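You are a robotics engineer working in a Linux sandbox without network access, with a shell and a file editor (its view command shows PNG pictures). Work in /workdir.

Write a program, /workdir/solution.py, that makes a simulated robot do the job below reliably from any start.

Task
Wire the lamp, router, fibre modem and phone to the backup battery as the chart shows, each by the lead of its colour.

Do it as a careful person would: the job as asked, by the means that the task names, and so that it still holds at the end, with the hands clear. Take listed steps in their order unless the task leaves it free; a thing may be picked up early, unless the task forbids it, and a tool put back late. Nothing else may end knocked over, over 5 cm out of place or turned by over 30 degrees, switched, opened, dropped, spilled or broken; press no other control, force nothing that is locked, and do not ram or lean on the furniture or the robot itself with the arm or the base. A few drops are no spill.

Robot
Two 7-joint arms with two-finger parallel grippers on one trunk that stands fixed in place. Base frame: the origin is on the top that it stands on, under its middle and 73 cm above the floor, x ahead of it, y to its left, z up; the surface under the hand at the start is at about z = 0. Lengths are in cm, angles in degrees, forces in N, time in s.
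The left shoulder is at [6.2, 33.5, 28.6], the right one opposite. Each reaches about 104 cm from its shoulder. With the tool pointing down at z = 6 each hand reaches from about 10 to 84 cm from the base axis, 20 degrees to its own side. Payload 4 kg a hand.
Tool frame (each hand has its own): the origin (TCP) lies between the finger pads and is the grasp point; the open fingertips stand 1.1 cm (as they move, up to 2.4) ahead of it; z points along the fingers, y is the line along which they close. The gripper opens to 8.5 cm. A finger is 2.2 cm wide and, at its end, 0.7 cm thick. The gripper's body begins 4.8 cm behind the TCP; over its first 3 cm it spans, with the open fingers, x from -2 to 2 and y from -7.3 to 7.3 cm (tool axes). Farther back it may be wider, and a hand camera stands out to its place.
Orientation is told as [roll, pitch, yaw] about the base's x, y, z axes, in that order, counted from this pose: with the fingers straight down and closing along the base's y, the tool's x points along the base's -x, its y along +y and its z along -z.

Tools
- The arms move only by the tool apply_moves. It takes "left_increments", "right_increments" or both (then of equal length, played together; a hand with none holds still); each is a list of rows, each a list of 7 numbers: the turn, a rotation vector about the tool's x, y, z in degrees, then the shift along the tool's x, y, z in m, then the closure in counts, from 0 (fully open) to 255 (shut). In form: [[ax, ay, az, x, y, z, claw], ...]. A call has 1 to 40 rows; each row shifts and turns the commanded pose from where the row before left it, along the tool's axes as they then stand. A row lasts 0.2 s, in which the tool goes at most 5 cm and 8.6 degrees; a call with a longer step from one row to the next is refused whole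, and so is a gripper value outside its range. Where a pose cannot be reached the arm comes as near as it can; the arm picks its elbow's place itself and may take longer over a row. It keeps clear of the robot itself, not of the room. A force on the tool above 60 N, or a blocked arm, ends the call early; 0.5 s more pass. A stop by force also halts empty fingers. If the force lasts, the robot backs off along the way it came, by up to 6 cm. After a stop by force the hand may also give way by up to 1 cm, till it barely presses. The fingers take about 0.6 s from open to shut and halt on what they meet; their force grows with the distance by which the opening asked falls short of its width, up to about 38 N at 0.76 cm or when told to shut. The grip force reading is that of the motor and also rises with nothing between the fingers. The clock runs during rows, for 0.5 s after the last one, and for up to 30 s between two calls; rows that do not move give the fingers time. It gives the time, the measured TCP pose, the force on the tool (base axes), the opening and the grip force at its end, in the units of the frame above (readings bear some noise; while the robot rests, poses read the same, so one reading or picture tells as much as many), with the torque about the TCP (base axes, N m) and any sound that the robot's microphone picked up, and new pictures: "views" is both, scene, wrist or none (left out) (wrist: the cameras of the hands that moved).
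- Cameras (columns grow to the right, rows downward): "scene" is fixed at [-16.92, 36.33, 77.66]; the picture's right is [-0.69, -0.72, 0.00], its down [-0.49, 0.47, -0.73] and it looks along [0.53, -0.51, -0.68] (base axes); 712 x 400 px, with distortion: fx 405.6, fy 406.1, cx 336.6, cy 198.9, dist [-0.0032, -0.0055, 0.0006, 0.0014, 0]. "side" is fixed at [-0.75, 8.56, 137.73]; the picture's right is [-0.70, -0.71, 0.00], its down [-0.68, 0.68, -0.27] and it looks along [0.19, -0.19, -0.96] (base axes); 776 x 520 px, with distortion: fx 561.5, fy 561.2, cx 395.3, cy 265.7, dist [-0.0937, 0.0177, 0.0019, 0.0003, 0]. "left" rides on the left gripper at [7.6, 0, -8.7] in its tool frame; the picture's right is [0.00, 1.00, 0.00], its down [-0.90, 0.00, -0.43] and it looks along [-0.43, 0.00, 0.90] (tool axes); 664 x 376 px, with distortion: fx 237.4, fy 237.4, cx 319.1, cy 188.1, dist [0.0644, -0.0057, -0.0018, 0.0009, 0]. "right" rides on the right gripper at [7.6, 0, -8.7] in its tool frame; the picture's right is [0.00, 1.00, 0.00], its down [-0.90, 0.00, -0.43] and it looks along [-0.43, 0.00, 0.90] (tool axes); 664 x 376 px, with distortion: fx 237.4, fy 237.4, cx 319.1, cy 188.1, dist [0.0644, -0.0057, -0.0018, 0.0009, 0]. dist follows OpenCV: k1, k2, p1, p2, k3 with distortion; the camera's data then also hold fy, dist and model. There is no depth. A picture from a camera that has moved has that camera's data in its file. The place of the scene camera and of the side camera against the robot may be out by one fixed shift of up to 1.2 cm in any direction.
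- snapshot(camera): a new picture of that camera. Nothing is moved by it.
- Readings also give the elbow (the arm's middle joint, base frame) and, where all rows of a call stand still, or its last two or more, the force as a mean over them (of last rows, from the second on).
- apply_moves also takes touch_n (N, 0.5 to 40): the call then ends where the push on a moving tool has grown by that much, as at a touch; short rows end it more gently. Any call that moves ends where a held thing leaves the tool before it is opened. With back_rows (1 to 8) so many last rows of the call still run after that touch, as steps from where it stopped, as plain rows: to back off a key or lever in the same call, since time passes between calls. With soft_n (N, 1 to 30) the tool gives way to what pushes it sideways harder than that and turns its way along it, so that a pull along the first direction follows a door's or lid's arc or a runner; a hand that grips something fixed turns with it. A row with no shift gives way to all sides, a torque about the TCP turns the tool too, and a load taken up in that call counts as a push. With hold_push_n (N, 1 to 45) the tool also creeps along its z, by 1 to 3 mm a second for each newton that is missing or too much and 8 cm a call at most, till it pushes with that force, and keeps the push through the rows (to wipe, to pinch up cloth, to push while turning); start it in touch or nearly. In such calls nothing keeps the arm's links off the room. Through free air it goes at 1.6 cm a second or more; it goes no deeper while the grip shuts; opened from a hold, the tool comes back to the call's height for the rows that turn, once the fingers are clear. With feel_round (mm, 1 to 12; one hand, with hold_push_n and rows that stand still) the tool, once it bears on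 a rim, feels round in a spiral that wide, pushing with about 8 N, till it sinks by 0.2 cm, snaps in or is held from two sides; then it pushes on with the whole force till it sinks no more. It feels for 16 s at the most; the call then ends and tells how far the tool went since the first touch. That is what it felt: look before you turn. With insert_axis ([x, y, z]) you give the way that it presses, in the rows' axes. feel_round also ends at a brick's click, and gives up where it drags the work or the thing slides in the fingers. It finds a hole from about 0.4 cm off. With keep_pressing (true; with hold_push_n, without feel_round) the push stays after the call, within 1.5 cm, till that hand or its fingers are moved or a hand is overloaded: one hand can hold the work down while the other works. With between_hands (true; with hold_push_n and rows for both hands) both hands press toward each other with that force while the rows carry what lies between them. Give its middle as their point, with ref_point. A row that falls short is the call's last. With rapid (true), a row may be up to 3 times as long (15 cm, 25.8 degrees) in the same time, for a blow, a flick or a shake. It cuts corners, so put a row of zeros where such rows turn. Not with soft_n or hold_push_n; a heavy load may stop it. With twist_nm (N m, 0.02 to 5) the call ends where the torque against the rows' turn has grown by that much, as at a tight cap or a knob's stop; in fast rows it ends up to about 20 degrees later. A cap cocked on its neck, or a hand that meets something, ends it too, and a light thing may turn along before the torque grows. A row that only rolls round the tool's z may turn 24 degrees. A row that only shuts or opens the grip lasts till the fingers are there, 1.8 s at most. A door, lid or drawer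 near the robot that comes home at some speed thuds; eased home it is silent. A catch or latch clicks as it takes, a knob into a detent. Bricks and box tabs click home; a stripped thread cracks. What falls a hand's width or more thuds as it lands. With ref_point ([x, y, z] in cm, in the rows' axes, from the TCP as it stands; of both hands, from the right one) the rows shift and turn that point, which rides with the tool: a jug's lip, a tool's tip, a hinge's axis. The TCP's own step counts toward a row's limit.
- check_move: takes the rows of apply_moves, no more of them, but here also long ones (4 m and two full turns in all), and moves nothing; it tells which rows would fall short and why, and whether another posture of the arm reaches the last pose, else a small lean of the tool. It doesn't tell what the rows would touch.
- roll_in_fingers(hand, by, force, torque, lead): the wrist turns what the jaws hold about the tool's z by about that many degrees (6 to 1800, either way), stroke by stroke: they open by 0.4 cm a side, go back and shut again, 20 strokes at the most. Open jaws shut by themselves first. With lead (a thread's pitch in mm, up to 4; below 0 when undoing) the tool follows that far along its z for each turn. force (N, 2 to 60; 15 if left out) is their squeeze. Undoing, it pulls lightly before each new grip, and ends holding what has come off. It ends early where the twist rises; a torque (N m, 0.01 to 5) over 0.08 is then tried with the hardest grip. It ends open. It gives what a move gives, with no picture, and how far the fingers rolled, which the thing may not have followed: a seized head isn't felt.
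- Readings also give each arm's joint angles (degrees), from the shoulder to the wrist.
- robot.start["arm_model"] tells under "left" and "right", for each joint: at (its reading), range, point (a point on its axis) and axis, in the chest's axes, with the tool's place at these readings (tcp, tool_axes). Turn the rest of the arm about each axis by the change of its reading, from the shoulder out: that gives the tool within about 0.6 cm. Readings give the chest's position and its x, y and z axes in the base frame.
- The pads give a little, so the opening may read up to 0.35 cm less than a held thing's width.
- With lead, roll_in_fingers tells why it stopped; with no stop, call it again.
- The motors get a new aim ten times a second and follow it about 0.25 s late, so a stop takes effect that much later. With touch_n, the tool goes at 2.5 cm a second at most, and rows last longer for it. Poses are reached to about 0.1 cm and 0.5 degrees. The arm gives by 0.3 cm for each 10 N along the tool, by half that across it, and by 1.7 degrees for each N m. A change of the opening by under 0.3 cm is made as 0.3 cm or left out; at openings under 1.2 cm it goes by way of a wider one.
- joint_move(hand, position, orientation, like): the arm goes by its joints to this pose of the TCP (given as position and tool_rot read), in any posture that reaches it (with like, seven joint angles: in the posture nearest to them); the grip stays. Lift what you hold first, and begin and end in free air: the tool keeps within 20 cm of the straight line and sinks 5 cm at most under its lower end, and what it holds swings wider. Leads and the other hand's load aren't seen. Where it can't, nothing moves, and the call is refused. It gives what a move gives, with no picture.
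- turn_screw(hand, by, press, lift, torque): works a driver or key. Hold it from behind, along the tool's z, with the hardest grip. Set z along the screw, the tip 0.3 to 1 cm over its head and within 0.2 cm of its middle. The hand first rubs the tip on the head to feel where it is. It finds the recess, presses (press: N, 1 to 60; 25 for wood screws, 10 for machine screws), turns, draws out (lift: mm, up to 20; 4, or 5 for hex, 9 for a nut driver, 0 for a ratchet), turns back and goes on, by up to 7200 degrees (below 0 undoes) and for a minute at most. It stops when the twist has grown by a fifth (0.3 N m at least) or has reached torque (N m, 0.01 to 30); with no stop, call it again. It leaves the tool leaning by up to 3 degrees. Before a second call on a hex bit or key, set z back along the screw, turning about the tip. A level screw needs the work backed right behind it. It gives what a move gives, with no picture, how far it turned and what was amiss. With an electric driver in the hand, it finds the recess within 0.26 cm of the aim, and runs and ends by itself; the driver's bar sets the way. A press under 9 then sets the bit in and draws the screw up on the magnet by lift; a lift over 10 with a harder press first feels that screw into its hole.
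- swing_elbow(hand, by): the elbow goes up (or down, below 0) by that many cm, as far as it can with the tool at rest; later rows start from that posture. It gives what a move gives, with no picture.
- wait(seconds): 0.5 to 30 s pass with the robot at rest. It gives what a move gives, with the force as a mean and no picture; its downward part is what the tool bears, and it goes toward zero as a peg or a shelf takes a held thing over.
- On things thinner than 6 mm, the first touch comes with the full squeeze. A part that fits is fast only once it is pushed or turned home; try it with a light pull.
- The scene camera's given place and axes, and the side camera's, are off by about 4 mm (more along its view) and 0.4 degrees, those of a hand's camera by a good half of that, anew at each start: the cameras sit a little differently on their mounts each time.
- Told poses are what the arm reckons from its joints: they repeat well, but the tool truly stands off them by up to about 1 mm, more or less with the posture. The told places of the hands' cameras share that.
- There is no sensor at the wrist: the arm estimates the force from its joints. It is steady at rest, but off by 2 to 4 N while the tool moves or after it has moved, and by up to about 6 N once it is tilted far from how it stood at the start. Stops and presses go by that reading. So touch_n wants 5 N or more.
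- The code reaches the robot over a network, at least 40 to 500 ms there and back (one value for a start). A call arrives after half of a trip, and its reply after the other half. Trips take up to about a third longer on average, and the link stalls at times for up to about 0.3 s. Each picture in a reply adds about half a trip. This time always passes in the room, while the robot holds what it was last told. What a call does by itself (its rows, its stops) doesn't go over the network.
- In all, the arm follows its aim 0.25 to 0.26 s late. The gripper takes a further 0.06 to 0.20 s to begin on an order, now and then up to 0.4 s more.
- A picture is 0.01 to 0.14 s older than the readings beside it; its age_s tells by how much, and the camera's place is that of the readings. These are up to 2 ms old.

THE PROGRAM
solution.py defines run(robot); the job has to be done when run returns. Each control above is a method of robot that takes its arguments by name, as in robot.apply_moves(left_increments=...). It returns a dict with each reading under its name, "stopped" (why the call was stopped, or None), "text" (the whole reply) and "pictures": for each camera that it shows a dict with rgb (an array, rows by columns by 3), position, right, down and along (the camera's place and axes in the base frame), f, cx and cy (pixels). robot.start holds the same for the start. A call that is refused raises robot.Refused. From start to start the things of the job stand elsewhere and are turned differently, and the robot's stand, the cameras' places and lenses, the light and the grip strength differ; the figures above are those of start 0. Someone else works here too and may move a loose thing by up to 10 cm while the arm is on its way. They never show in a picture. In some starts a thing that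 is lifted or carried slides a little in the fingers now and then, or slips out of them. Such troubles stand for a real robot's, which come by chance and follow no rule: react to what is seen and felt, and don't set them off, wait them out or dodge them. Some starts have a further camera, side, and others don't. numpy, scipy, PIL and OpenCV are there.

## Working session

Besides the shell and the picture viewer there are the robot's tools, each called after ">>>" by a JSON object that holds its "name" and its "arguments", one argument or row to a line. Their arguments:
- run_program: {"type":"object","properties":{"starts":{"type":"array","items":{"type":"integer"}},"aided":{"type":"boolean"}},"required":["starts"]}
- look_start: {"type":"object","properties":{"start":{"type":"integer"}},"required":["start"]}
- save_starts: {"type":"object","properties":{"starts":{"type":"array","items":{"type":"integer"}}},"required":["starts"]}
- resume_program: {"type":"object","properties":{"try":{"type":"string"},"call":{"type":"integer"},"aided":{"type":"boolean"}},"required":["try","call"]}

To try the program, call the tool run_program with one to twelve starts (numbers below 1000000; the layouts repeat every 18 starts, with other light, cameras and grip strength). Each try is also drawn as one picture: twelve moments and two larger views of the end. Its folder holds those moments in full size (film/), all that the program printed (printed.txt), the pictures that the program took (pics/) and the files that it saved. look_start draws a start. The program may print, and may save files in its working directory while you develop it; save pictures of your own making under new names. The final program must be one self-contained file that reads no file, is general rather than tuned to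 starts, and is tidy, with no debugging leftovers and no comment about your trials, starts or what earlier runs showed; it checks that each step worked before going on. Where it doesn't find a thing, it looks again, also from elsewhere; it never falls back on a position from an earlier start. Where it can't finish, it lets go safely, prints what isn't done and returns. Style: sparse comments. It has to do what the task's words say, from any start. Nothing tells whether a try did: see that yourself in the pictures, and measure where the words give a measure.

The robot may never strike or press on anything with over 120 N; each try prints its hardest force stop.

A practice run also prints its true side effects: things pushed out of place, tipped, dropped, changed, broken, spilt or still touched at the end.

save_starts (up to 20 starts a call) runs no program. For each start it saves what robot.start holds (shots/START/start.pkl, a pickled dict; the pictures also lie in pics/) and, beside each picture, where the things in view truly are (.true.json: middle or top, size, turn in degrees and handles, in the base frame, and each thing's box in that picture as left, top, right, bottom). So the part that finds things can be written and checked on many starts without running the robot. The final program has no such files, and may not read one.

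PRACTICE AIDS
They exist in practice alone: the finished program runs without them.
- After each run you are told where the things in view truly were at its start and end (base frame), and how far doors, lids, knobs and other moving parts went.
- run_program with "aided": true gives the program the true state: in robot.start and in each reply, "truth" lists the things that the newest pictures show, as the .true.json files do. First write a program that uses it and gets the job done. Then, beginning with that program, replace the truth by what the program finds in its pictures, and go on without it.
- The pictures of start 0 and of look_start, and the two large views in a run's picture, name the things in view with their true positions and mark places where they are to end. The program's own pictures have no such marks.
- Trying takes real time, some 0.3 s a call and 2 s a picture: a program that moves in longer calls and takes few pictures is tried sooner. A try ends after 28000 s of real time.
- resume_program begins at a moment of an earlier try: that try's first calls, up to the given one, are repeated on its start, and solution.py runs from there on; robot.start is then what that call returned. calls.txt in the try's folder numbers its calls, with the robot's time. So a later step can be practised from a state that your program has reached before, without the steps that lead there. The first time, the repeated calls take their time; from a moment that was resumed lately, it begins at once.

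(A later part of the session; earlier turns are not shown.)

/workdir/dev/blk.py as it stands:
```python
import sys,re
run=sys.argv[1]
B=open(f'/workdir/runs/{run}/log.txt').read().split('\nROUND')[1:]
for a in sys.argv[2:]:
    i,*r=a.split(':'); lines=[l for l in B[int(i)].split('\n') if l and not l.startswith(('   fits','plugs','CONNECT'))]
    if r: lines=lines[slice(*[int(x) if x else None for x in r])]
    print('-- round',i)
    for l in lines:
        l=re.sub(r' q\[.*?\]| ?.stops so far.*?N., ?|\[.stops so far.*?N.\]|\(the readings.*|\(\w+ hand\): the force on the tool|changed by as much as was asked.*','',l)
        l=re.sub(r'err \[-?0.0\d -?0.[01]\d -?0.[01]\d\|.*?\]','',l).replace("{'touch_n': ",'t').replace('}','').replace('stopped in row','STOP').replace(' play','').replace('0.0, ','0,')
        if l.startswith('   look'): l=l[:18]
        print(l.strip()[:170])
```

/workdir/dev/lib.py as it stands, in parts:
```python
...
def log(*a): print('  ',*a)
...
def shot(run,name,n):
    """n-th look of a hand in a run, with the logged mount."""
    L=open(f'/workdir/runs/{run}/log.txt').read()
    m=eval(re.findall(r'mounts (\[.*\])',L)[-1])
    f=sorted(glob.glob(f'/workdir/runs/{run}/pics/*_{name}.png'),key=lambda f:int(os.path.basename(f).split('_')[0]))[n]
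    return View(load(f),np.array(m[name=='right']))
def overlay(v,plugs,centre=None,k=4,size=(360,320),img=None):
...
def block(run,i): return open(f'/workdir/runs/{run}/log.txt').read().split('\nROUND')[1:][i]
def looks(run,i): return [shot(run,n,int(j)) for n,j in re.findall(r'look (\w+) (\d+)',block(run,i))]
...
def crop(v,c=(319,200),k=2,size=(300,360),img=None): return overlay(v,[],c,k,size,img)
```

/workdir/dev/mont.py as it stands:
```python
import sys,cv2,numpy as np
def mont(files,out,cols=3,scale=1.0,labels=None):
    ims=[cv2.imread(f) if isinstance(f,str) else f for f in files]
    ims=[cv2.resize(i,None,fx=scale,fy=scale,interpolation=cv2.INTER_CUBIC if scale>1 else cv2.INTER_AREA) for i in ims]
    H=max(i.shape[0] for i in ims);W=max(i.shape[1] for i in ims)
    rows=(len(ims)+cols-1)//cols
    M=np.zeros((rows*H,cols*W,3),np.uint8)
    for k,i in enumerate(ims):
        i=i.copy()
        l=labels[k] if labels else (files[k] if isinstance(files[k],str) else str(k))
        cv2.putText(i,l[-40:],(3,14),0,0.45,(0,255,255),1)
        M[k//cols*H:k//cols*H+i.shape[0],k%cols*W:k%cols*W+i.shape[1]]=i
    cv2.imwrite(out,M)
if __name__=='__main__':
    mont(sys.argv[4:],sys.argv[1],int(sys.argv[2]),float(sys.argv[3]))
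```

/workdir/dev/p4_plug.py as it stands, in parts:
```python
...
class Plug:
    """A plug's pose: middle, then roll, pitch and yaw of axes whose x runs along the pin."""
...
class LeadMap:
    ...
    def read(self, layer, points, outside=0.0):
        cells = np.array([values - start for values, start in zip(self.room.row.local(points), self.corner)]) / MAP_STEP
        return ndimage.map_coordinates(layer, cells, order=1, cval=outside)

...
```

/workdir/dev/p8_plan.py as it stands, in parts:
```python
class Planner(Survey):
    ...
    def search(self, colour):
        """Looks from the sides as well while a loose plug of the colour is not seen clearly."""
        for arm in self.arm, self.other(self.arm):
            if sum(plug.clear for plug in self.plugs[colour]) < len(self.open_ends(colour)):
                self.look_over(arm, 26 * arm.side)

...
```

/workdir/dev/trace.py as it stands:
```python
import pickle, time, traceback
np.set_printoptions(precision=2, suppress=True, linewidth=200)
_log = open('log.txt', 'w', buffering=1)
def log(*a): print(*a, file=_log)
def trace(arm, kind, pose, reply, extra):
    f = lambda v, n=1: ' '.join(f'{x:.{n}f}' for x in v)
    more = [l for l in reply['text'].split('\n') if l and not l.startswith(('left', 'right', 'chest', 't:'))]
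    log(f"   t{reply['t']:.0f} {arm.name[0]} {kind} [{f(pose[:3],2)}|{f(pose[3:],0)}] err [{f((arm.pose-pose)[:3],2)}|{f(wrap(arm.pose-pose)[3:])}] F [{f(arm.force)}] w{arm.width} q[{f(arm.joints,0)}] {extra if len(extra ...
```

```bash
cd /workdir; python3 dev/rep.py 015 -b | grep -v '^$' | cut -c1-140
```

```text
== start 0 L 0 [] t 913 All four leads are plugged in.
B0 Y3 
2 Y4 direct L (32,-23,29) l11^ z0.88 p-5 !! SNAG row 1
Y4 
4 G7 direct R (24,-3,99) l11^ !! the green plug slid in the fingers
5 G7 direct R (33,-51,-24) l8 z1.09 p2 !! the fingers did not close on the green lead alone
6 G7 direct R (33,-51,-23) l11 z1.00 p4 !! the fingers did not close on the green lead alone
7 G2 move R (21,2,128) l0^
G2 G7 B6 R5 P28:-.15 R1 P28:-.36 S.45 P40:.01* S-.25 
== start 13 L 13 [] t 1315 All four leads are plugged in.
Y3 B0 Y4 
3 G2 tug L (33,-4,177) l0T
G2 
5 G7 move L (14,-9,-159) l0
R1 
7 G7 direct R (30,-12,-93) l11^ z1.71 p32 !! the green plug missed its socket <thud> S-1.23f0.00
8 G7 move L (39,-35,57) l-15b-24T^ z1.09 p0
9 G7 move L (23,-23,56) l0
10 G7 direct R (31,-4,-103) l11^ !! the green plug is not where it was
11 G7 direct R (31,-4,-102) l11 !! the green plug is not where it was
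12 B6 direct L (34,6,3) l11 !! SNAG row 9
13 B6 direct L (33,-19,-59) l11^ z1.05 p7 !! SNAG row 7
B6 
15 R5 direct L (33,0,81) l11^ !! the red plug is not where it was
16 R5 direct L (33,0,82) l11^ !! the red plug is not where it was
17 R5 move L (33,-0,82) l0^
R5 
19 G9 tug_other L (30,-0,-82) l0 !! a finger met something beside the yellow plug
20 G7 tug L (28,-2,-18) l0 !! a finger met something beside the green plug
21 G7 direct R (30,-7,-105) l11^ !! the green plug is not where it was
22 G7 direct R (30,-7,-104) l11^ !! the green plug is not where it was
23 G7 move R (30,-7,-104) l0^ z1.00 p10
G7 
== start 19 L 1 [] t 835 All four leads are plugged in.
B0 Y3 
2 Y4 direct L (32,-20,32) l8^ z0.83 p9 P28:.62 S-1.23f0.00 !! SNAG row 1
G7 S-1.23f0.00 Y4 G2 
6 B6 move L (31,7,172) l0^
7 B6 direct L (30,-8,-27) l11^ !! the blue plug is not where it was
8 B6 direct L (30,-8,-28) l11^ !! the blue plug is not where it was
9 B6 move L (30,-8,-28) l0^ z1.11 p15 !! SNAG row 3
B6 R5 R1 
== start 23 L 5 [] t 1117 All four leads are plugged in.
Y3 B0 Y4 
3 G7 move L (30,-1,120) l30b-14^
G7 
5 G2 move L (31,5,114) l30b-24^ z0.93 p4 !! the fingers did not close on the green lead alone
6 G2 move L (31,7,113) l30b-24^ 14.8s !! the fingers did not close on the green lead alone
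7 G2 tug L (31,-7,73) l0 11.0s
8 !! stopped in row 5 (left hand): the arm was blocked; the commanded pose is now the measured one !! shake off
9 G2 direct L (35,-7,30) l11 z0.96 p2 !! the fingers did not close on the green lead alone
G2 
11 B6 move R (36,2,-53) l30b-24^ !! the right hand fell short
12 B6 move R (36,2,-54) l30b-24^ !! the right hand fell short
13 B6 move R (36,2,-54) l30b-24^ !! the right hand fell short
14 B6 tug L (28,14,-78) l0
15 B6 direct L (26,-7,37) l11^ !! the blue plug missed its socket S-1.23f0.00
B6 R5 R1 S.25 P28:-.13 P40:-.12 S.25 P28:-.17 
== start 26 L 8 [] t 973 All four leads are plugged in.
Y3 B0 Y4 
3 G7 move L (18,-29,126) l30b14T^ !! the green plug is not where it was
4 G7 move L (18,-29,127) l30b14T^ !! the green plug is not where it was
5 G7 move L (18,-29,127) l30b14T^ !! the green plug is not where it was
6 G7 tug R (22,-33,130) l-15b14T
G7 
8 G2 move L (20,-35,127) l0
G2 B6 
11 R5 direct R (23,-0,-68) l11^ !! SNAG row 11
R5 R1 
== start 28 L 10 [] t 742 All four leads are plugged in.
B0 Y3 Y4 G2 
4 R1 tug R (26,12,-61) l0
R1 
6 G7 move L (19,-15,64) l0
G7 B6 R5 
== start 29 L 11 [] t 1077 All four leads are plugged in.
B0 S-.03f0.94 Y3 Y4 
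3 G7 direct R (32,-8,87) l11^ !! the green plug is not where it was
4 G7 direct R (32,-8,89) l11^ !! SNAG row 4
5 G7 direct R (39,-10,72) l11 !! SNAG row 4
6 !! the right hand could not rise !! shake off
G7 G2 B6 
10 R5 direct R (30,5,-94) l11^ !! the red plug is not where it was
11 R5 direct R (30,5,-93) l11^ !! the red plug is not where it was
12 R5 move R (30,5,-90) l0^ z0.79 p6
13 R5 direct R (35,-2,-86) l11^ !! the right hand fell short
R5 P28:-.40 S-.41 S-.31 R1 S-.23f0.93 S.25 P28:-.08 S-1.19f0.84 
== start 30 L 12 [] t 730 All four leads are plugged in.
B0 Y3 Y4 G7 G2 
5 B6 direct L (37,1,-35) l11^ !! SNAG row 3
6 B6 direct L (36,-0,-22) l11^ z0.87 p-6 !! SNAG row 5
7 B6 direct L (35,-9,-17) l11^ z0.97 p8 !! the blue plug is not held with its pin ahead
B6 R5 R1 
== start 32 L 14 [] t 970 All four leads are plugged in.
B0 Y3 Y4 
3 R1 tug L (30,4,-117) l0T
R1 
5 G7 move L (30,-15,81) l0b-24^ !! the fingers did not close on the green lead alone
6 G7 move L (30,-15,83) l0b-24^ !! the fingers did not close on the green lead alone
7 G7 move L (31,-15,82) l30b-14^ !! the left hand fell short
8 G7 tug L (30,-20,79) l0
G2 G7 B6 
12 R5 direct L (32,-19,-12) l11^ !! SNAG row 4
R5 
== start 33 L 15 [] t 630 All four leads are plugged in.
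Y3 B0 Y4 G7 G2 
5 B6 direct R (29,2,-77) l11^ !! stopped in row 3 (right hand): the held thing left the tool; the commanded pose is now the measured one
R5 B6 R1 
== start 34 L 16 [] t 828 All four leads are plugged in.
Y3 B0 Y4 G2 
4 G7 move L (21,-6,123) l30b-14
G7 B6 
7 R5 direct R (31,0,-56) l11^ !! the red plug is not held with its pin ahead
R5 R1 
== start 35 L 17 [] t 1286 All four leads are plugged in.
B0 Y3 Y4 G2 
4 G7 move L (32,-6,100) l-15b-14T^ !! stopped in row 8 (left hand): the held thing left the tool; the commanded pose is now the measured one
5 R1 tug R (30,2,-84) l0
R1 
7 G7 move R (35,-5,94) l0b24^ !! the fingers did not close on the green lead alone
8 G7 move R (34,-5,98) l0b24^ !! the fingers did not close on the green lead alone
9 G7 move R (34,-5,99) l-15b14T^ z0.94 p-1
G7 
11 B6 direct R (36,1,98) l11^ !! the blue plug is not where it was
12 B6 direct R (36,1,98) l11^ !! the blue plug is not where it was
13 B6 move R (36,0,288) l0^ z0.71 p8
14 B6 direct R (30,-8,-80) l11^ !! the blue plug is not where it was
15 B9 tug_other R (37,-7,-154) l-15T !! SNAG row 16
16 B6 move L (30,-8,-90) l-15
B6 
18 R5 direct R (36,-6,-129) l11^ !! stopped in row 1 (right hand): the held thing left the tool; the commanded pose is now the measured one
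19 R5 direct R (30,-7,-148) l11^ !! SNAG row 8
R5 
```

```bash
cd /workdir; python3 dev/rep.py 015 29 | tail -4 | cut -c1-260; python3 dev/blk.py 015_start29 14:14 | cut -c1-150;  python3 - <<'E'
exec(open('/workdir/dev/lib.py').read())
b=block('015_start29',15)
ls=re.findall(r'look (\w+) (\d+)[^\n]*\nseated (.*)',b); print([l[2] for l in ls])
vs=looks('015_start29',14)[-4:]+[shot('015_start29',n,int(k)) for n,k,_ in ls[-4:]]
mont([crop(v,(319,200),2,(330,330)) for v in vs],'/workdir/view/m.png',4,1.0,[str(i) for i in range(8)])
E
```

```text
13 R5 direct R (35,-2,-86) l11^ g-.03,.05 !! the right hand fell short
14 R5 direct R (37,11,-4) l11^ z1.14 p-3 g.27 ih-.02,.07 T-.95 FELT-.56,-.01,.46 P28:-.40 S.11 S-.41 I5 S-.31
15 R1 direct R (25,12,-96) l11 g-.03,.09 ih-.02,.31,-.05 T-.75 P28:-.10* S.11 I7 S-.05 I6 S-.23f0.93 I3 S.25 P28:-.08 S.11 I2 S.09 I1 S.09 I0 S.03 I5 S-1.19f0.84 I4 S.15

-- round 14
t906 r [34.91 12.43 12.00|-2 -12 -0] err [-0.43 0.36 0.04|0.7 0.3 -0.3] F [-0.1 -0.4 -2.1] w2.8 t14
t909 r [33.45 -11.49 28.00|0 14 0] err [-0.14 0.08 -0.08|0.5 0.0 -0.1] F [0.2 0.8 -1.9] w2.8
t911 r [33.39 -11.46 27.97|0 14 -0]  F [0.1 0.7 -1.8] w8.51
look right 45 [
t913 r [36.45 -11.49 26.00|0 -2 0]  F [-1.2 -1.0 -0.5] w8.51
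look right 46 [
plan direct right Plug([36.92, 10.75, 0.8, 0,0,-4.14] f0.98 s0.01) (11, 0, 0, 0.2, 0.55, 3.4) 0.1s socket 5
t916 r [34.27 10.94 13.45|0 -11 -4] err [-0.18 0.10 -0.06|0.0 0.3 0.0] F [-0.7 -1.6 -0.8] w3.36
look right 47 [
high Plug([37.13, 10.67, 0.8, 0,0,-5.85] f1.00 s0.01) [0.09 0.  ]
t918 r [34.92 20.95 10.43|0 -11 -4] err [-0.11 -0.00 0.00|-0.1 0.2 0.0] F [-0.9 -2.7 -0.3] w3.36
look right 48 [
t920 r [34.20 10.98 13.43|0 -11 -4]  F [-0.2 0.9 -1.3] w3.36
t924 r [35.81 10.80 6.58|0 -11 -6]  F [-0.1 -0.5 0.1] w3.36 t10
['[0.11] f1.00', '[-0.05] f1.00', '[-0.23] f0.93', '[0.25] f1.00', '[0.11] f1.00', '[0.09] f1.00', '[0.09] f1.00', '[0.03] f0.99', '[-1.19] f0.84', '[0.15] f1.00']
```

View /workdir/view/m.png

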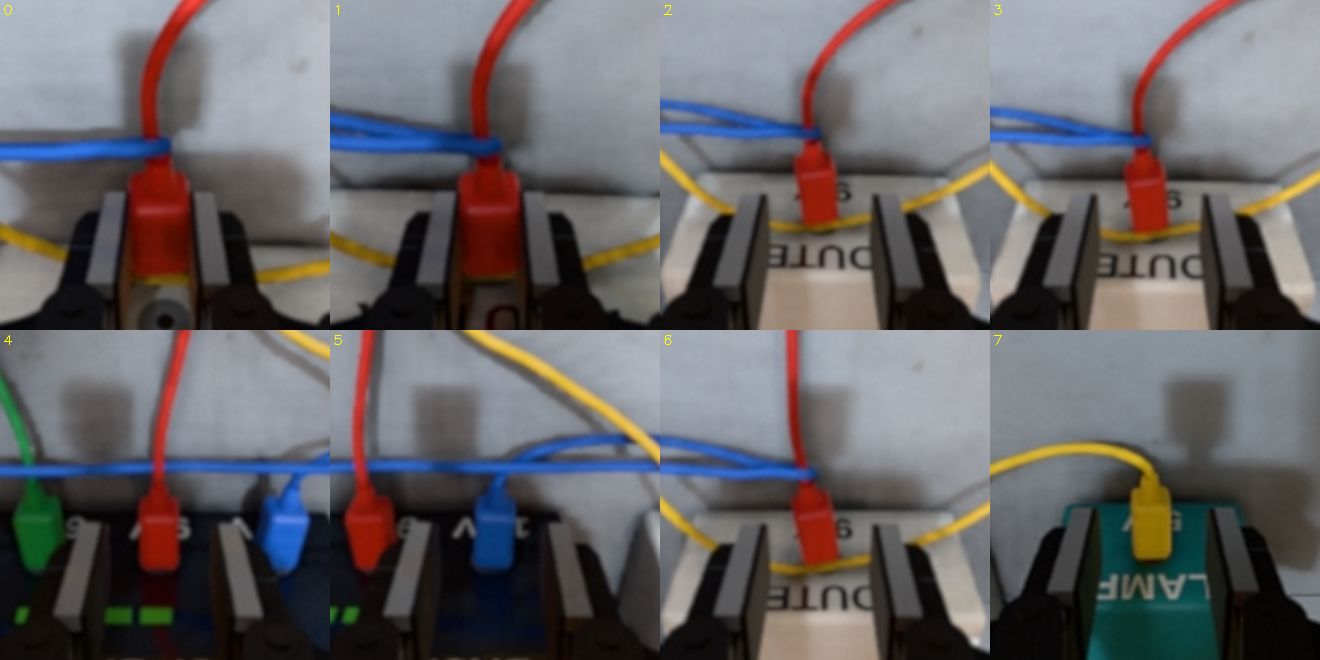

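```bash
cd /workdir; python3 - <<'E'
exec(open('/workdir/dev/lib.py').read())
import collections
tot=collections.Counter()
for f in sorted(glob.glob('/workdir/runs/01[025]_*/log.txt')):
    L=open(f).read(); run=f.split('/')[3]
    for m in re.finditer(r'\ninhand(.*?)(?=\nROUND|\nINSPECT|\Z)',L,re.S):
        b=m[1]; P=re.findall(r'pushed (\d+) \[(.*?)\] (\w)',b)
        if not P: continue
        snap='snap' in b; tot[snap,P[-1][2]]+=1
        if P[-1][2]=='F': print(run,'snap' if snap else '-',P,re.findall(r'(?:touch|felt) \[(.*?)\]',b)[-1],re.findall(r'seated \[(.*?)\]',b))
print(tot)
E
for s in 30 33 23 32 0; do python3 dev/rep.py 015 $s | grep -E "^[0-9]+ (B0|R5|G7|Y3) direct.*P28|I0" | sed -E 's/ direct.* T-/ T-/' | tr '\n' '|' | cut -c1-420; echo; done
```

```text
010_start0 - [('28', '0.03', 'F')] -0.67 -0.04  0.12 ['-0.17', '0.03']
010_start3 snap [('28', '-0.14', 'F')] -0.23  0.    0.19 ['0.07', '0.05']
010_start9 - [('28', '-0.65', 'F')] -0.73  0.07  0.09 ['-0.13', '-1.23']
012_start0 - [('28', '-0.53', 'F'), ('40', '-0.47', 'F'), ('40', '-0.37', 'F')] -0.66 -0.01 -0.32 ['0.67', '0.59', '0.53']
015_start0 - [('28', '-0.15', 'F')] -0.73  0.07 -0.01 ['0.05', '0.13']
015_start19 - [('28', '0.62', 'F')] 0.22 0.23 0.43 ['-0.11', '-1.23']
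015_start29 - [('28', '-0.4', 'F')] -0.56 -0.01  0.46 ['0.11', '-0.41']
Counter({(True, 'T'): 203, (False, 'F'): 6, (True, 'F'): 1})
0 B0 T-.66 P28:.00* S.07|1 Y3 T-.99 FELT-.56,.01,.02 P28:-.00* S-.01|3 G7 T-.63 P28:.07* S.11|9 R5 T-.53 P28:.06* S.01|10 R1 T-.69 P28:.03* S.01 I7 S-.01 I6 S-.11 I3 S.01 I2 S-.01 I1 S.01 I0 S.17 I5 S.01 I4 S.03|

0 Y3 T-.63 P28:.08* S-.09|1 B0 T-.72 P28:.04* S.07|3 G7 T-.48 P28:.13* S.03|6 R5 T-.79 FELT-.31,-.12,.10 P28:-.00* S-.09|8 R1 T-.71 P28:-.03* S-.07 I7 S-.03 I6 S-.01 I3 S.07 I2 S-.03 I1 S-.05 I0 S.15 I5 S-.05 I4 S.09|

0 Y3 T-.51 P28:.07* S-.07|1 B0 T-.59 P28:.04* S-.07|4 G7 T-.70 P28:.01* S.05|17 R5 T-.71 P28:.21* S-.13|18 R1 T-.78 FELT-.50,-.00,.07 P28:.03* S-.13 I7 S.13 I6 S-.11 I3 S.25 P28:-.13 S.15 P40:-.12 S.09 I2 S-.07 I1 S-.05 I0 S-.03 I5 S-.09 I4 S.25 P28:-.17 S.09|

0 B0 T-.84 FELT-.67,.10,.06 P28:-.13* S.01|1 Y3 T-.74 P28:.09* S-.07|10 G7 T-.52 P28:.24* S-.17|13 R5 T-.51 P28:.20* S-.07 I4 S.05 I5 S-.03 I0 S.05 I1 S-.01 I2 S-.05 I3 S.07 I6 S-.15 I7 S-.17|

0 B0 T-.53 P28:.06* S.03|1 Y3 T-.72 P28:.04* S-.01|9 G7 T-.61 P28:.03* S-.03|11 R5 T-.73 P28:-.15 S.05 S.13|12 R1 T-.74 P28:-.36 S.45 P40:.01* S.09 I7 S-.05 I6 S-.25 I3 S.03 I2 S.05 I1 S.05 I0 S.05 I5 S.17 I4 S.07|
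```

```bash
cd /workdir; python3 - <<'E'
exec(open('/workdir/dev/lib.py').read())
ims=[];lab=[]
for run,i in [('015_start13',10),('015_start13',15),('015_start13',21),('015_start19',7),('015_start26',3),('015_start29',3),('015_start29',10),('015_start35',11),('015_start35',14),('012_start9',9)]:
    b=block(run,i); v=looks(run,i)[-1]
    p0=Plug(eval(re.search(r'\nplan .*?Plug\((\[.*?\])',b)[1])); m=re.search(r'high Plug\((\[.*?\]) (.*?)\)',b); p1=Plug(eval(m[1]))
    print(run,i,re.search(r'\nplan .*?(f\d.*?)\)',b)[1],m[2],(p1.pose-p0.pose)[[0,1,5]])
    ims.append(overlay(v,[p1,p0],None,2.6,(260,260))); lab.append(run[9:]+':'+str(i))
mont(ims,'/workdir/view/m.png',5,1.0,lab)
E
```

```text
015_start13 10 f1.00 s0.04 f0.98 s0.03 [  0.08  -0.03 182.54]
015_start13 15 f0.99 s0.00 f0.93 s0.00 [ -0.06   0.11 178.9 ]
015_start13 21 f1.00 s0.04 f0.99 s0.01 [  0.03  -0.02 183.07]
015_start19 7 f0.99 s0.01 f0.94 s0.03 [  0.08   0.   179.45]
015_start26 3 f1.00 s0.17 f0.88 s0.37 [ -0.08  -1.05 -45.3 ]
015_start29 3 f1.00 s0.01 f0.98 s0.00 [   0.03   -0.17 -181.43]
015_start29 10 f0.98 s0.02 f0.93 s0.06 [  0.01   0.11 176.41]
015_start35 11 f0.71 s0.04 f0.73 s0.00 [   0.23    0.18 -170.51]
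015_start35 14 f0.87 s0.00 f0.81 s0.01 [ -0.08   0.17 171.4 ]
012_start9 9 f0.99 s0.14 f0.98 s0.12 [ -0.35   0.92 173.52]
```

View /workdir/view/m.png

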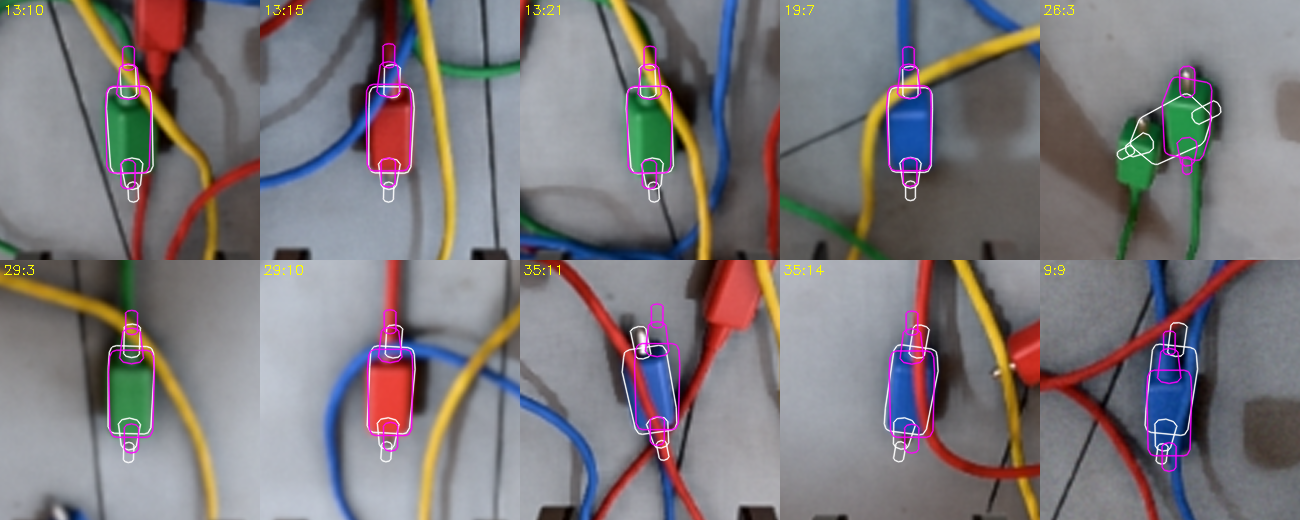

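```bash
cd /workdir; python3 - <<'E'
exec(open('/workdir/dev/lib.py').read())
ims=[];lab=[]
for run,i in [('015_start23',5),('015_start23',9),('015_start32',5),('015_start35',7),('015_start0',5),('015_start23',11),('015_start32',7),('015_start29',13),('015_start23',8),('015_start29',6)]:
    b=block(run,i); ls=b.split('\n'); k=[n for n,l in enumerate(ls) if l.startswith('SETBACK')][0]
    j=max(n for n in range(k) if ls[n].startswith('   t'))
    print(run[4:],i,re.sub(r"\['st.*",'',ls[j].strip())[:190])
    v=looks(run,i)
    if v and len(ims)<8: ims.append(crop(v[-1],(319,190),1.7,(320,300))); lab.append(run[9:]+':'+str(i))
mont(ims,'/workdir/view/m.png',4,1.0,lab)
E
```

```text
start23 5 t446 l play [30.23 3.12 3.79|-27 -27 127] err [0.01 0.06 -0.05|-0.4 0.2 0.3] F [-2.2 0.2 -0.6] w0.0 q[58 55 -15 89 32 75 -30]
start23 9 t618 l play [34.33 -6.89 2.78|0 -9 30] err [0.03 -0.02 -0.06|-0.2 0.0 0.1] F [0.0 0.4 -1.3] w2.19 q[39 51 -35 97 50 50 50]  
start32 5 t526 l play [28.70 -14.76 3.58|-24 0 80] err [0.05 -0.08 0.19|-0.2 0.0 -0.3] F [-3.4 1.2 2.4] w0.0 q[62 48 -23 102 65 44 -30]
start35 7 t564 r play [36.17 -5.30 3.58|24 0 94] err [0.18 -0.01 0.09|-0.1 -0.1 0.1] F [1.2 1.6 5.3] w0.0 q[33 49 -1 92 -12 61 -112]
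start0 5 t480 r play [32.88 -50.23 2.92|0 -6 -25] err [-0.02 -0.00 0.03|0.2 0.3 0.2] F [1.1 0.9 -1.1] w2.2 q[-62 38 -38 135 73 23 116]
start23 11 t698 r play [35.84 10.71 12.10|-27 -27 -40] err [-0.64 -3.54 2.89|4.2 4.2 0.1] F [0.4 -0.5 0.6] w2.55 q[63 54 0 58 15 96 70]  
start32 7 t580 l play [26.69 -21.59 12.43|-16 -29 90] err [0.46 2.77 1.89|1.5 2.9 0.2] F [-2.9 0.8 1.2] w2.55 q[68 63 -31 46 43 102 3]
start29 13 t891 r play [39.48 14.00 8.50|-0 -11 0] err [0.26 -0.52 -0.16|-0.6 -0.5 -0.0] F [1.6 -10.8 -1.5] w1.6 q[34 56 -49 82 58 64 82] {'touch_n': 14} 
start23 8 t560 l play [33.38 -3.55 28.00|0 14 -20] err [1.16 -2.57 -1.15|-4.1 -2.1 17.9] F [8.3 -10.9 -20.0] w2.13 q[15 43 -64 74 26 84 107]  
start29 6 t499 r play [30.80 -11.43 31.00|0 0 58] err [4.11 0.39 -11.09|-6.9 -11.6 0.2] F [-1.9 -1.4 -0.7] w2.41 q[104 17 79 125 -25 41 -133]  
```

View /workdir/view/m.png

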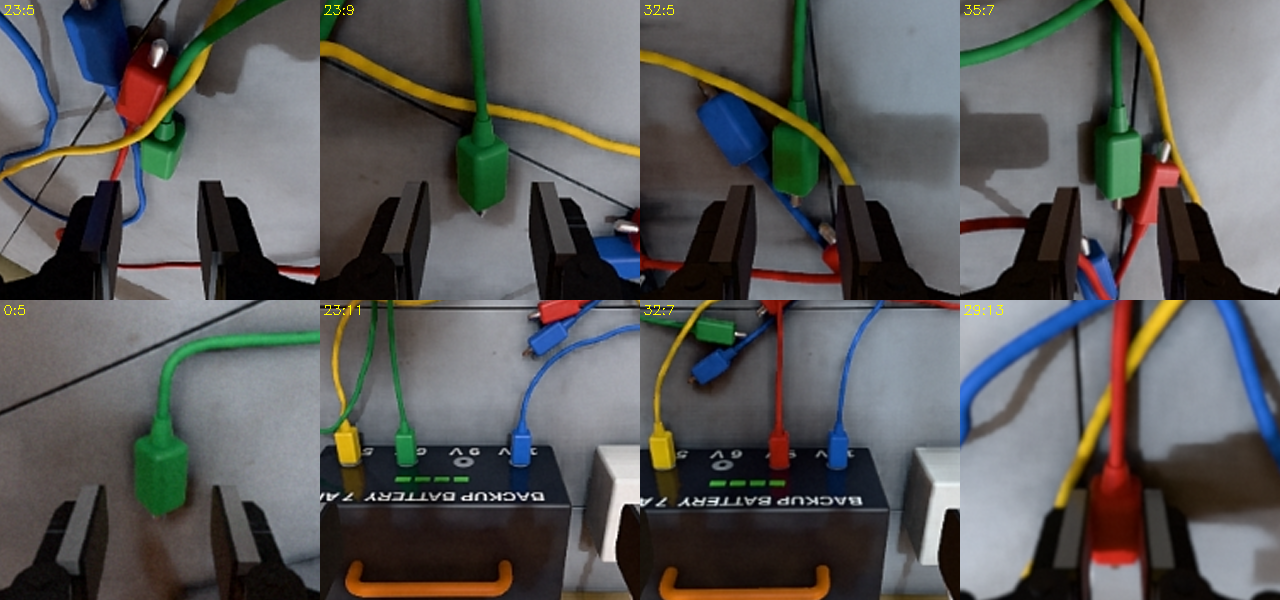

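```bash
cd /workdir; ls; wc -l dev/*.py solution.py; cat dev/build.sh
```

```text
__pycache__
dev
pics
runs
shots
solution.py
start0
view
    31 dev/base.py
    12 dev/blk.py
    26 dev/cam.py
    34 dev/kin.py
     9 dev/layouts.py
    59 dev/lib.py
    15 dev/mont.py
    19 dev/offline.py
   350 dev/p1_core.py
   124 dev/p2_row.py
   104 dev/p3_chart.py
   252 dev/p4_plug.py
    47 dev/p5_room.py
   116 dev/p6_survey.py
    85 dev/p7_grip.py
   194 dev/p8_plan.py
   293 dev/p9_job.py
    32 dev/rep.py
    31 dev/resume.py
     4 dev/sub.py
    30 dev/t_resume.py
    13 dev/t_survey.py
     8 dev/trace.py
     4 dev/x.py
  1573 solution.py
  3465 total
#!/bin/bash
# usage: build.sh [test file]
cd /workdir/dev
cat p1_core.py trace.py p[2-9]_*.py $1 > ../solution.py
python3 -m py_compile ../solution.py && wc -l ../solution.py
```

```bash
cd /workdir; cat dev/p9_job.py
```

```text
class Job(Planner):
    def __init__(self, robot):
        super().__init__(robot)
        self.plan_in_hand, self.hold = None, None
        self.unchecked = set()
        self.attempts, self.stuck = collections.Counter(), collections.Counter()

    def near(self, pose, away=0.0):
        """A pose drawn back along the fingers, with its yaw counted as the hand's is."""
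        pose = drawn_back(pose, away)
        pose[5] = self.arm.aim[5] + wrap(pose[5] - self.arm.aim[5])
        return pose

    def outward(self, pose, least):
        """A pose moved away from the row until it is at least so far before it."""
        return shifted(pose, -self.room.row.inward * max(least - self.room.row.local(pose[:3])[0], 0))

    def side_view(self):
        """A view from beside the hand's place, which shows a plug's height and tilt."""
        arm, back = self.arm, self.arm.aim.copy()
        for reach, drop in (10, 3), (-10, 3), (7, 0), (-7, 0):
            aside = shifted(back, reach * heading(back[5] + 90) - drop * UP)
            if (arm.reaches(aside) and self.room.clearance(between([back, aside], 2.0, 10.0), arm.width) > 0.8
                    and arm.chain.ease(arm.joints[None], [back, aside])[0] > 0.3):
                arm.go(aside)
                view = arm.look()
                arm.go(back)
                return [view]
        return []

    def locate(self, plan):
        """The plug's pose from close by, with the hand ending just over it."""
        arm, colour, views = self.arm, plan.colour, [self.arm.look()]
        plug = lying_plug(views, colour, plan.plug.middle)
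        log('high', plug, np.round(crowding(views, colour, plug, plan.style), 2))  # DEV
        if plan.kind == "move" and abs(wrap(plug.yaw - plan.plug.yaw)) > 90:
            plug = plug.reversed()
        if (plug.filled - plug.spilt < 0.4 or np.linalg.norm(plug.middle - plan.plug.middle) > 1.2
                or abs(wrap(plug.yaw - plan.plug.yaw)) > 25):
            raise Setback(f"the {colour} plug is not where it was")
        side = self.side_view()
        arm.go(self.near(grip_pose(plug, plan.style), 3.5), touch_n=10)
        views += side + [arm.look()]
        free = fit_plug(views, colour, plug.pose, [0.5, 0.5, 0.5, 10, 10 * len(side), 10])
        flat = fit_plug(views, colour, plug.pose, [0.5, 0.5, 0, 0, 0, 10])
        log('low', flat, 'free', free)  # DEV
        if free.filled - free.spilt < 0.4:
            raise Setback(f"the {colour} plug has moved")
        steepest = np.degrees(np.arcsin(np.clip((free.middle[2] - 0.72) / 1.25, 0, 0.5)))
        pitch = np.clip(free.pose[4], -steepest, steepest)
        return Plug([*free.middle, 0, pitch, free.yaw]) if free.middle[2] > 0.95 or abs(pitch) > 7 else flat

    def locate_cable(self, plan):
        view, handle = self.arm.look(), plan.plug
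        offsets = np.arange(-2.0, 2.01, 0.05)
        tint = view.sample(view.tints[plan.colour], grid(handle.middle, *handle.axes.T[:2], np.arange(-1, 1.1, 0.1), offsets))
        profile = ndimage.gaussian_filter1d(tint.mean(1), 3)
        best = np.argmax(profile * (1 - 0.3 * np.abs(offsets)))
        if profile[best] < 0.3:
            raise Setback(f"the {plan.colour} lead is not where it was")
        return Plug(shifted(handle.pose, offsets[best] * handle.axes[:, 1]))

    def grasp(self, plan, plug):
        arm, pose = self.arm, self.near(grip_pose(plug, plan.style))
        arm.go(self.near(pose, 2.5), touch_n=10)
        arm.move(pose, step=0.4, touch_n=8)
        if arm.off(pose) > 0.35:
            raise Setback(f"a finger met something beside the {plan.colour} plug")
        arm.jaws(0)
        least, most = {"move": (1.0, 2.4), "tug": (0.05, 0.6)}.get(plan.kind, (1.35, 1.8))
        if not least < arm.width < most:
            raise Setback(f"the fingers did not close on the {plan.colour} lead alone")
        self.plan_in_hand, self.hold = plan, Hold(arm.pose, plug, plan.style)

    def let_go(self):
        """Opens the fingers and leaves outward, as things may overhang the row."""
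        arm = self.arm
        self.hold = None
        arm.jaws(2.0 if arm.width < 1 else 2.8)
        clear = drawn_back(arm.aim, 2.5)
        arm.move(clear, self.outward(raised(clear, clear[2] + 3), 6.5), touch_n=SNAG)

    def lay_down(self, pose):
        arm, plan = self.arm, self.plan_in_hand
        arm.move(raised(pose, pose[2] + 2), touch_n=SNAG)
        arm.move(raised(arm.aim, pose[2] + 0.1), step=0.4, touch_n=7)
        if plan.socket is not None:
            self.laid[plan.colour] = plan.socket, arm.pose[:3]
        self.let_go()

    def put_aside(self):
        """Lays down what the hand holds on a bare place nearby, well before the row."""
        arm, row, plug = self.arm, self.room.row, self.hold.plug_at(self.arm.pose)
        back = self.outward(arm.aim, 6.5)
        high = max(back[2], 8.5)
        (before, aside), level = row.local(back[:3]), self.plan_in_hand.plug.middle[2]
        spots = [Plug(np.r_[row.at(max(before + out, CLOSE + 0.5), aside + along, level), 0, 0, plug.yaw])
                 for out in range(-4, 11, 2) for along in range(-8, 9, 2)]
        for spot in sorted(spots, key=lambda spot: 200 * self.clutter(spot) + np.linalg.norm((spot.middle - plug.middle)[:2])):
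            pose = self.hold.pose_for(spot, arm.aim[5])
            path = [back, raised(back, high), raised(pose, high), pose]
            if (arm.reaches(pose) and self.tethered(self.plan_in_hand.colour, [pose]) and self.room.clearance([pose], 2.8) > 0.4
                    and arm.chain.ease(arm.joints[None], path)[0] > 0.1):
                if not arm.move(*path[:-1], touch_n=SNAG):
                    pose = raised(arm.aim, pose[2])
                return self.lay_down(pose)
        self.lay_down(raised(back, TIP + 0.3))

    def stands_out(self, colour, socket):
        """How far a plug stands out of its socket: infinite if it is not there, not a number if that can't be seen."""
        view, home = self.arm.look(), self.room.plug_in(socket)
        body = home.place([[[x, y, 0] for x in (-1.2, -0.8, -0.4) for y in (-0.5, 0, 0.5)]])
        own, hidden_part = view.sample(view.deep_tints[colour], body).mean(), foreign(view, colour, body).mean()
        out = overhang(view, colour, home, -1)
        log('seated', [round(float(out), 2)], f'f{own:.2f}')  # DEV
        if own < 0.6 * (1 - hidden_part):
            return np.inf
        return min(out, 0.8) if out > -0.35 else np.nan

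    def push_home(self, colour, socket):
        """Pushes the held plug in until it snaps or is seen to be home; else draws it out again."""
        arm, inward = self.arm, self.room.row.inward
        for force, slack in (28, HOME / 2), (40, HOME / 2), (40, HOME):
            snaps = arm.heard.count("snap")
            arm.move(shifted(arm.aim, (0.6 + force / 12) * inward), step=0.25, touch_n=force)
            log('pushed', force, [round(float((self.hold.plug_at(arm.pose).middle - self.room.plug_in(socket).middle) @ inward), 2)], arm.heard.count("snap") > snaps)  # DEV
            if arm.heard.count("snap") > snaps or self.stands_out(colour, socket) < slack:
                return self.let_go()
        self.room.seated.discard(socket)
        arm.move(shifted(arm.aim, -STANDOFF * inward), step=0.3, touch_n=40)
        raise Setback(f"the {colour} plug would not go home")

    def insert(self, colour, socket):
        """Lines the pin up, feels for the hole if it meets the rim, and pushes the plug home."""
        arm, hold, room, inward = self.arm, self.hold, self.room, self.room.row.inward
        miss = np.zeros(3)

        def at(out):
            return shifted(hold.pose_for(room.plug_in(socket, out), arm.aim[5]), miss)

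        def gap():
            return (room.plug_in(socket).middle - hold.plug_at(arm.pose).middle) @ inward

        def pin_off():
            off = hold.plug_at(arm.pose).place([PLUG_HALF[0] + PIN / 2, 0, 0]) - room.sockets[socket]
            return off - inward * (off @ inward)

        arm.go(at(STANDOFF), touch_n=SNAG)
        view, plug = arm.look(), hold.plug_at(arm.pose)
        log('inhand', np.array([sideways(view, colour, plug), overhang(view, colour, plug, 1), overhang(view, colour, plug, -1), boot_shows(view, colour, plug)]))  # DEV
        if arm.width < 1.0 or not pin_ahead(view, colour, plug) or abs(overhang(view, colour, plug, -1)) > 0.45:
            raise Setback(f"the {colour} plug slid in the fingers")
        hold.offset[1] = np.clip(sideways(view, colour, plug), -0.25, 0.25)
        arm.go(at(PIN + 0.5), touch_n=SNAG)
        self.unchecked.add(socket)
        miss -= 0.4 * pin_off()
        arm.move(at(PIN + 0.3), at(-0.1), step=0.2, touch_n=6)
        log('touch', pin_off() - gap() * inward)  # DEV
        if gap() > 0.75:
            arm.play([arm.aim] * 2, hold_push_n=10, feel_round=5, insert_axis=(inward @ axes_of(arm.aim)).tolist())
            log('felt', pin_off() - gap() * inward)  # DEV
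            if gap() > 0.75:
                arm.move(at(STANDOFF), touch_n=30)
                raise Setback(f"the {colour} plug missed its socket")
            miss = pin_off()
            arm.move(at(gap()))
        self.push_home(colour, socket)
        room.seated.add(socket)
        self.laid.pop(colour, None)
        if self.stands_out(colour, socket) < HOME:
            self.unchecked.discard(socket)

    def carry_out(self, plan):
        arm, pose = plan.arm, grip_pose(plan.plug, plan.style)
        self.bring(arm, [drawn_back(pose, HOVER), pose, *plan.route], plan.style.opening)
        self.grasp(plan, self.locate_cable(plan) if plan.kind == "tug" else self.locate(plan))
        self.stuck[plan.colour] = 0
        if plan.kind == "direct":
            view, plug = arm.look(), self.hold.plug_at(arm.pose)
            log('gripped', np.array([overhang(view, plan.colour, plug, 1), overhang(view, plan.colour, plug, -1), boot_shows(view, plan.colour, plug)]))  # DEV
            if not pin_ahead(view, plan.colour, plug):
                raise Setback(f"the {plan.colour} plug is not held with its pin ahead")
        turn = np.r_[np.zeros(5), 360 * np.round((arm.aim[5] - plan.route[0][5]) / 360)]
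        route = [pose + turn for pose in plan.route]
        arm.go(route[0], step=0.25, touch_n=SNAG)
        arm.go(*route[1:-1], touch_n=SNAG)
        if plan.kind == "direct":
            self.insert(plan.colour, plan.socket)
        else:
            self.lay_down(route[-1])

    def urgency(self, colour):
        """Plugs near the row or bound for the battery come first, then the leads with the least slack.

        So no lead is caught by a finished one when it has to be pulled tight."""
        for plug, socket in self.pairs(colour)[:1]:
            if not self.ends(colour) and (socket < len(OUTLETS) or self.before(plug) < CLOSE):
                return self.attempts[colour] // 8, 0, self.before(plug)
        return self.attempts[colour] // 8, 1, -np.linalg.norm(np.subtract(*self.room.sockets[list(self.wiring[colour])]))

    def connect_next(self):
        log('ROUND')  # DEV
        self.table = []
        self.look_over(self.arm, 4 * self.arm.side)
        for colour in sorted(self.plugs, key=self.urgency):
            self.attempts[colour] += 1
            self.stuck[colour] += 1
            self.search(colour)
            t0 = time.process_time()  # DEV
            log('CONNECT', colour, 9)  # DEV
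            if plan := self.plan(colour, self.stuck[colour] - 1):
                log('plan', plan.kind + '_other' * (plan.socket is None), plan.arm.name, plan.plug, tuple(plan.style), f'{time.process_time() - t0:.1f}s', 'socket', plan.socket if plan.socket is not None else 9)  # DEV
                return self.carry_out(plan)
        raise Setback("no loose plug can be taken hold of")

    def inspect(self, socket):
        """Looks whether a socket has its plug, and presses one home that stands out."""
        colour = next(colour for colour, sockets in self.wiring.items() if socket in sockets)
        log('INSPECT', colour, socket)  # DEV
        home = self.room.plug_in(socket)
        for arm, style in itertools.product((self.arm, self.other(self.arm)), UPRIGHT[1::2]):
            pose = grip_pose(home, style)
            path = [self.outward(drawn_back(pose, 6), 6.5), pose]
            if arm.ease(path) > 0.15:
                break
        self.bring(arm, path, 3.0)
        out = self.stands_out(colour, socket)
        if out == np.inf:
            self.room.seated.discard(socket)
        else:
            if out > HOME:
                self.grasp(Plan("press", colour, socket, home.rolled(0), style, arm, []), self.room.plug_in(socket, out))
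                self.push_home(colour, socket)
            self.room.seated.add(socket)
        self.unchecked.discard(socket)

    def shake_off(self):
        """Sheds a cable that has caught on a finger, by swinging the open hand to either side."""
        arm = self.arm
        middle = self.outward(np.r_[arm.aim[:2], 15, 0, 0, arm.aim[5]], 13)
        arm.move(middle, touch_n=2 * SNAG)
        arm.jaws(OPEN)
        for reach in 14, -14:
            aside = self.outward(shifted(middle, reach * heading(middle[5] + 90)), 9)
            if arm.reaches(aside) and self.room.clearance([aside, raised(aside, 22)]) > 0.5:
                arm.move(aside, raised(aside, 22), touch_n=SNAG)
                arm.move(middle, touch_n=2 * SNAG)

    def recover(self):
        """Frees the hand and lifts it."""
        if self.hold is not None and self.arm.width > 0.05:
            self.put_aside()
        elif self.arm.aim[2] < OVER - 5 or self.hold is not None:
            self.let_go()
        elif self.arm.stopped and self.wiring:
            log('SETBACK shake off')  # DEV
            self.shake_off()

    def attempt(self, step, *arguments):
        try:
            step(*arguments)
        except Setback as setback:
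            log('SETBACK', setback)  # DEV
            self.recover()

    def work(self):
        self.wiring = self.survey()
        for _ in range(ROUNDS):
            if len(self.room.seated) < len(self.room.sockets):
                self.attempt(self.connect_next)
            if len(self.room.seated) == len(self.room.sockets) or any("pop" in arm.heard for arm in self.arms):
                self.unchecked |= self.room.seated
                self.left.heard = self.right.heard = ""
            for socket in sorted(self.unchecked, key=lambda socket: -self.arm.side * self.room.sockets[socket][1]):
                self.attempt(self.inspect, socket)
            if len(self.room.seated - self.unchecked) == len(self.room.sockets):
                return

    def undone(self):
        if not self.wiring:
            return ["no lead is plugged in"]
        return [f"the {colour} lead is not plugged into {end}" for colour, sockets in self.wiring.items()
                for socket, end in zip(sockets, ("the battery", "its device")) if socket not in self.room.seated]


def run(robot):
    job = Job(robot)
    for step in job.work, job.recover, job.left.park, job.right.park:
        try:
            step()
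        except Setback as setback:
            print("Trouble:", setback)
    print("Not done: " + "; ".join(job.undone()) if job.undone() else "All four leads are plugged in.")
```

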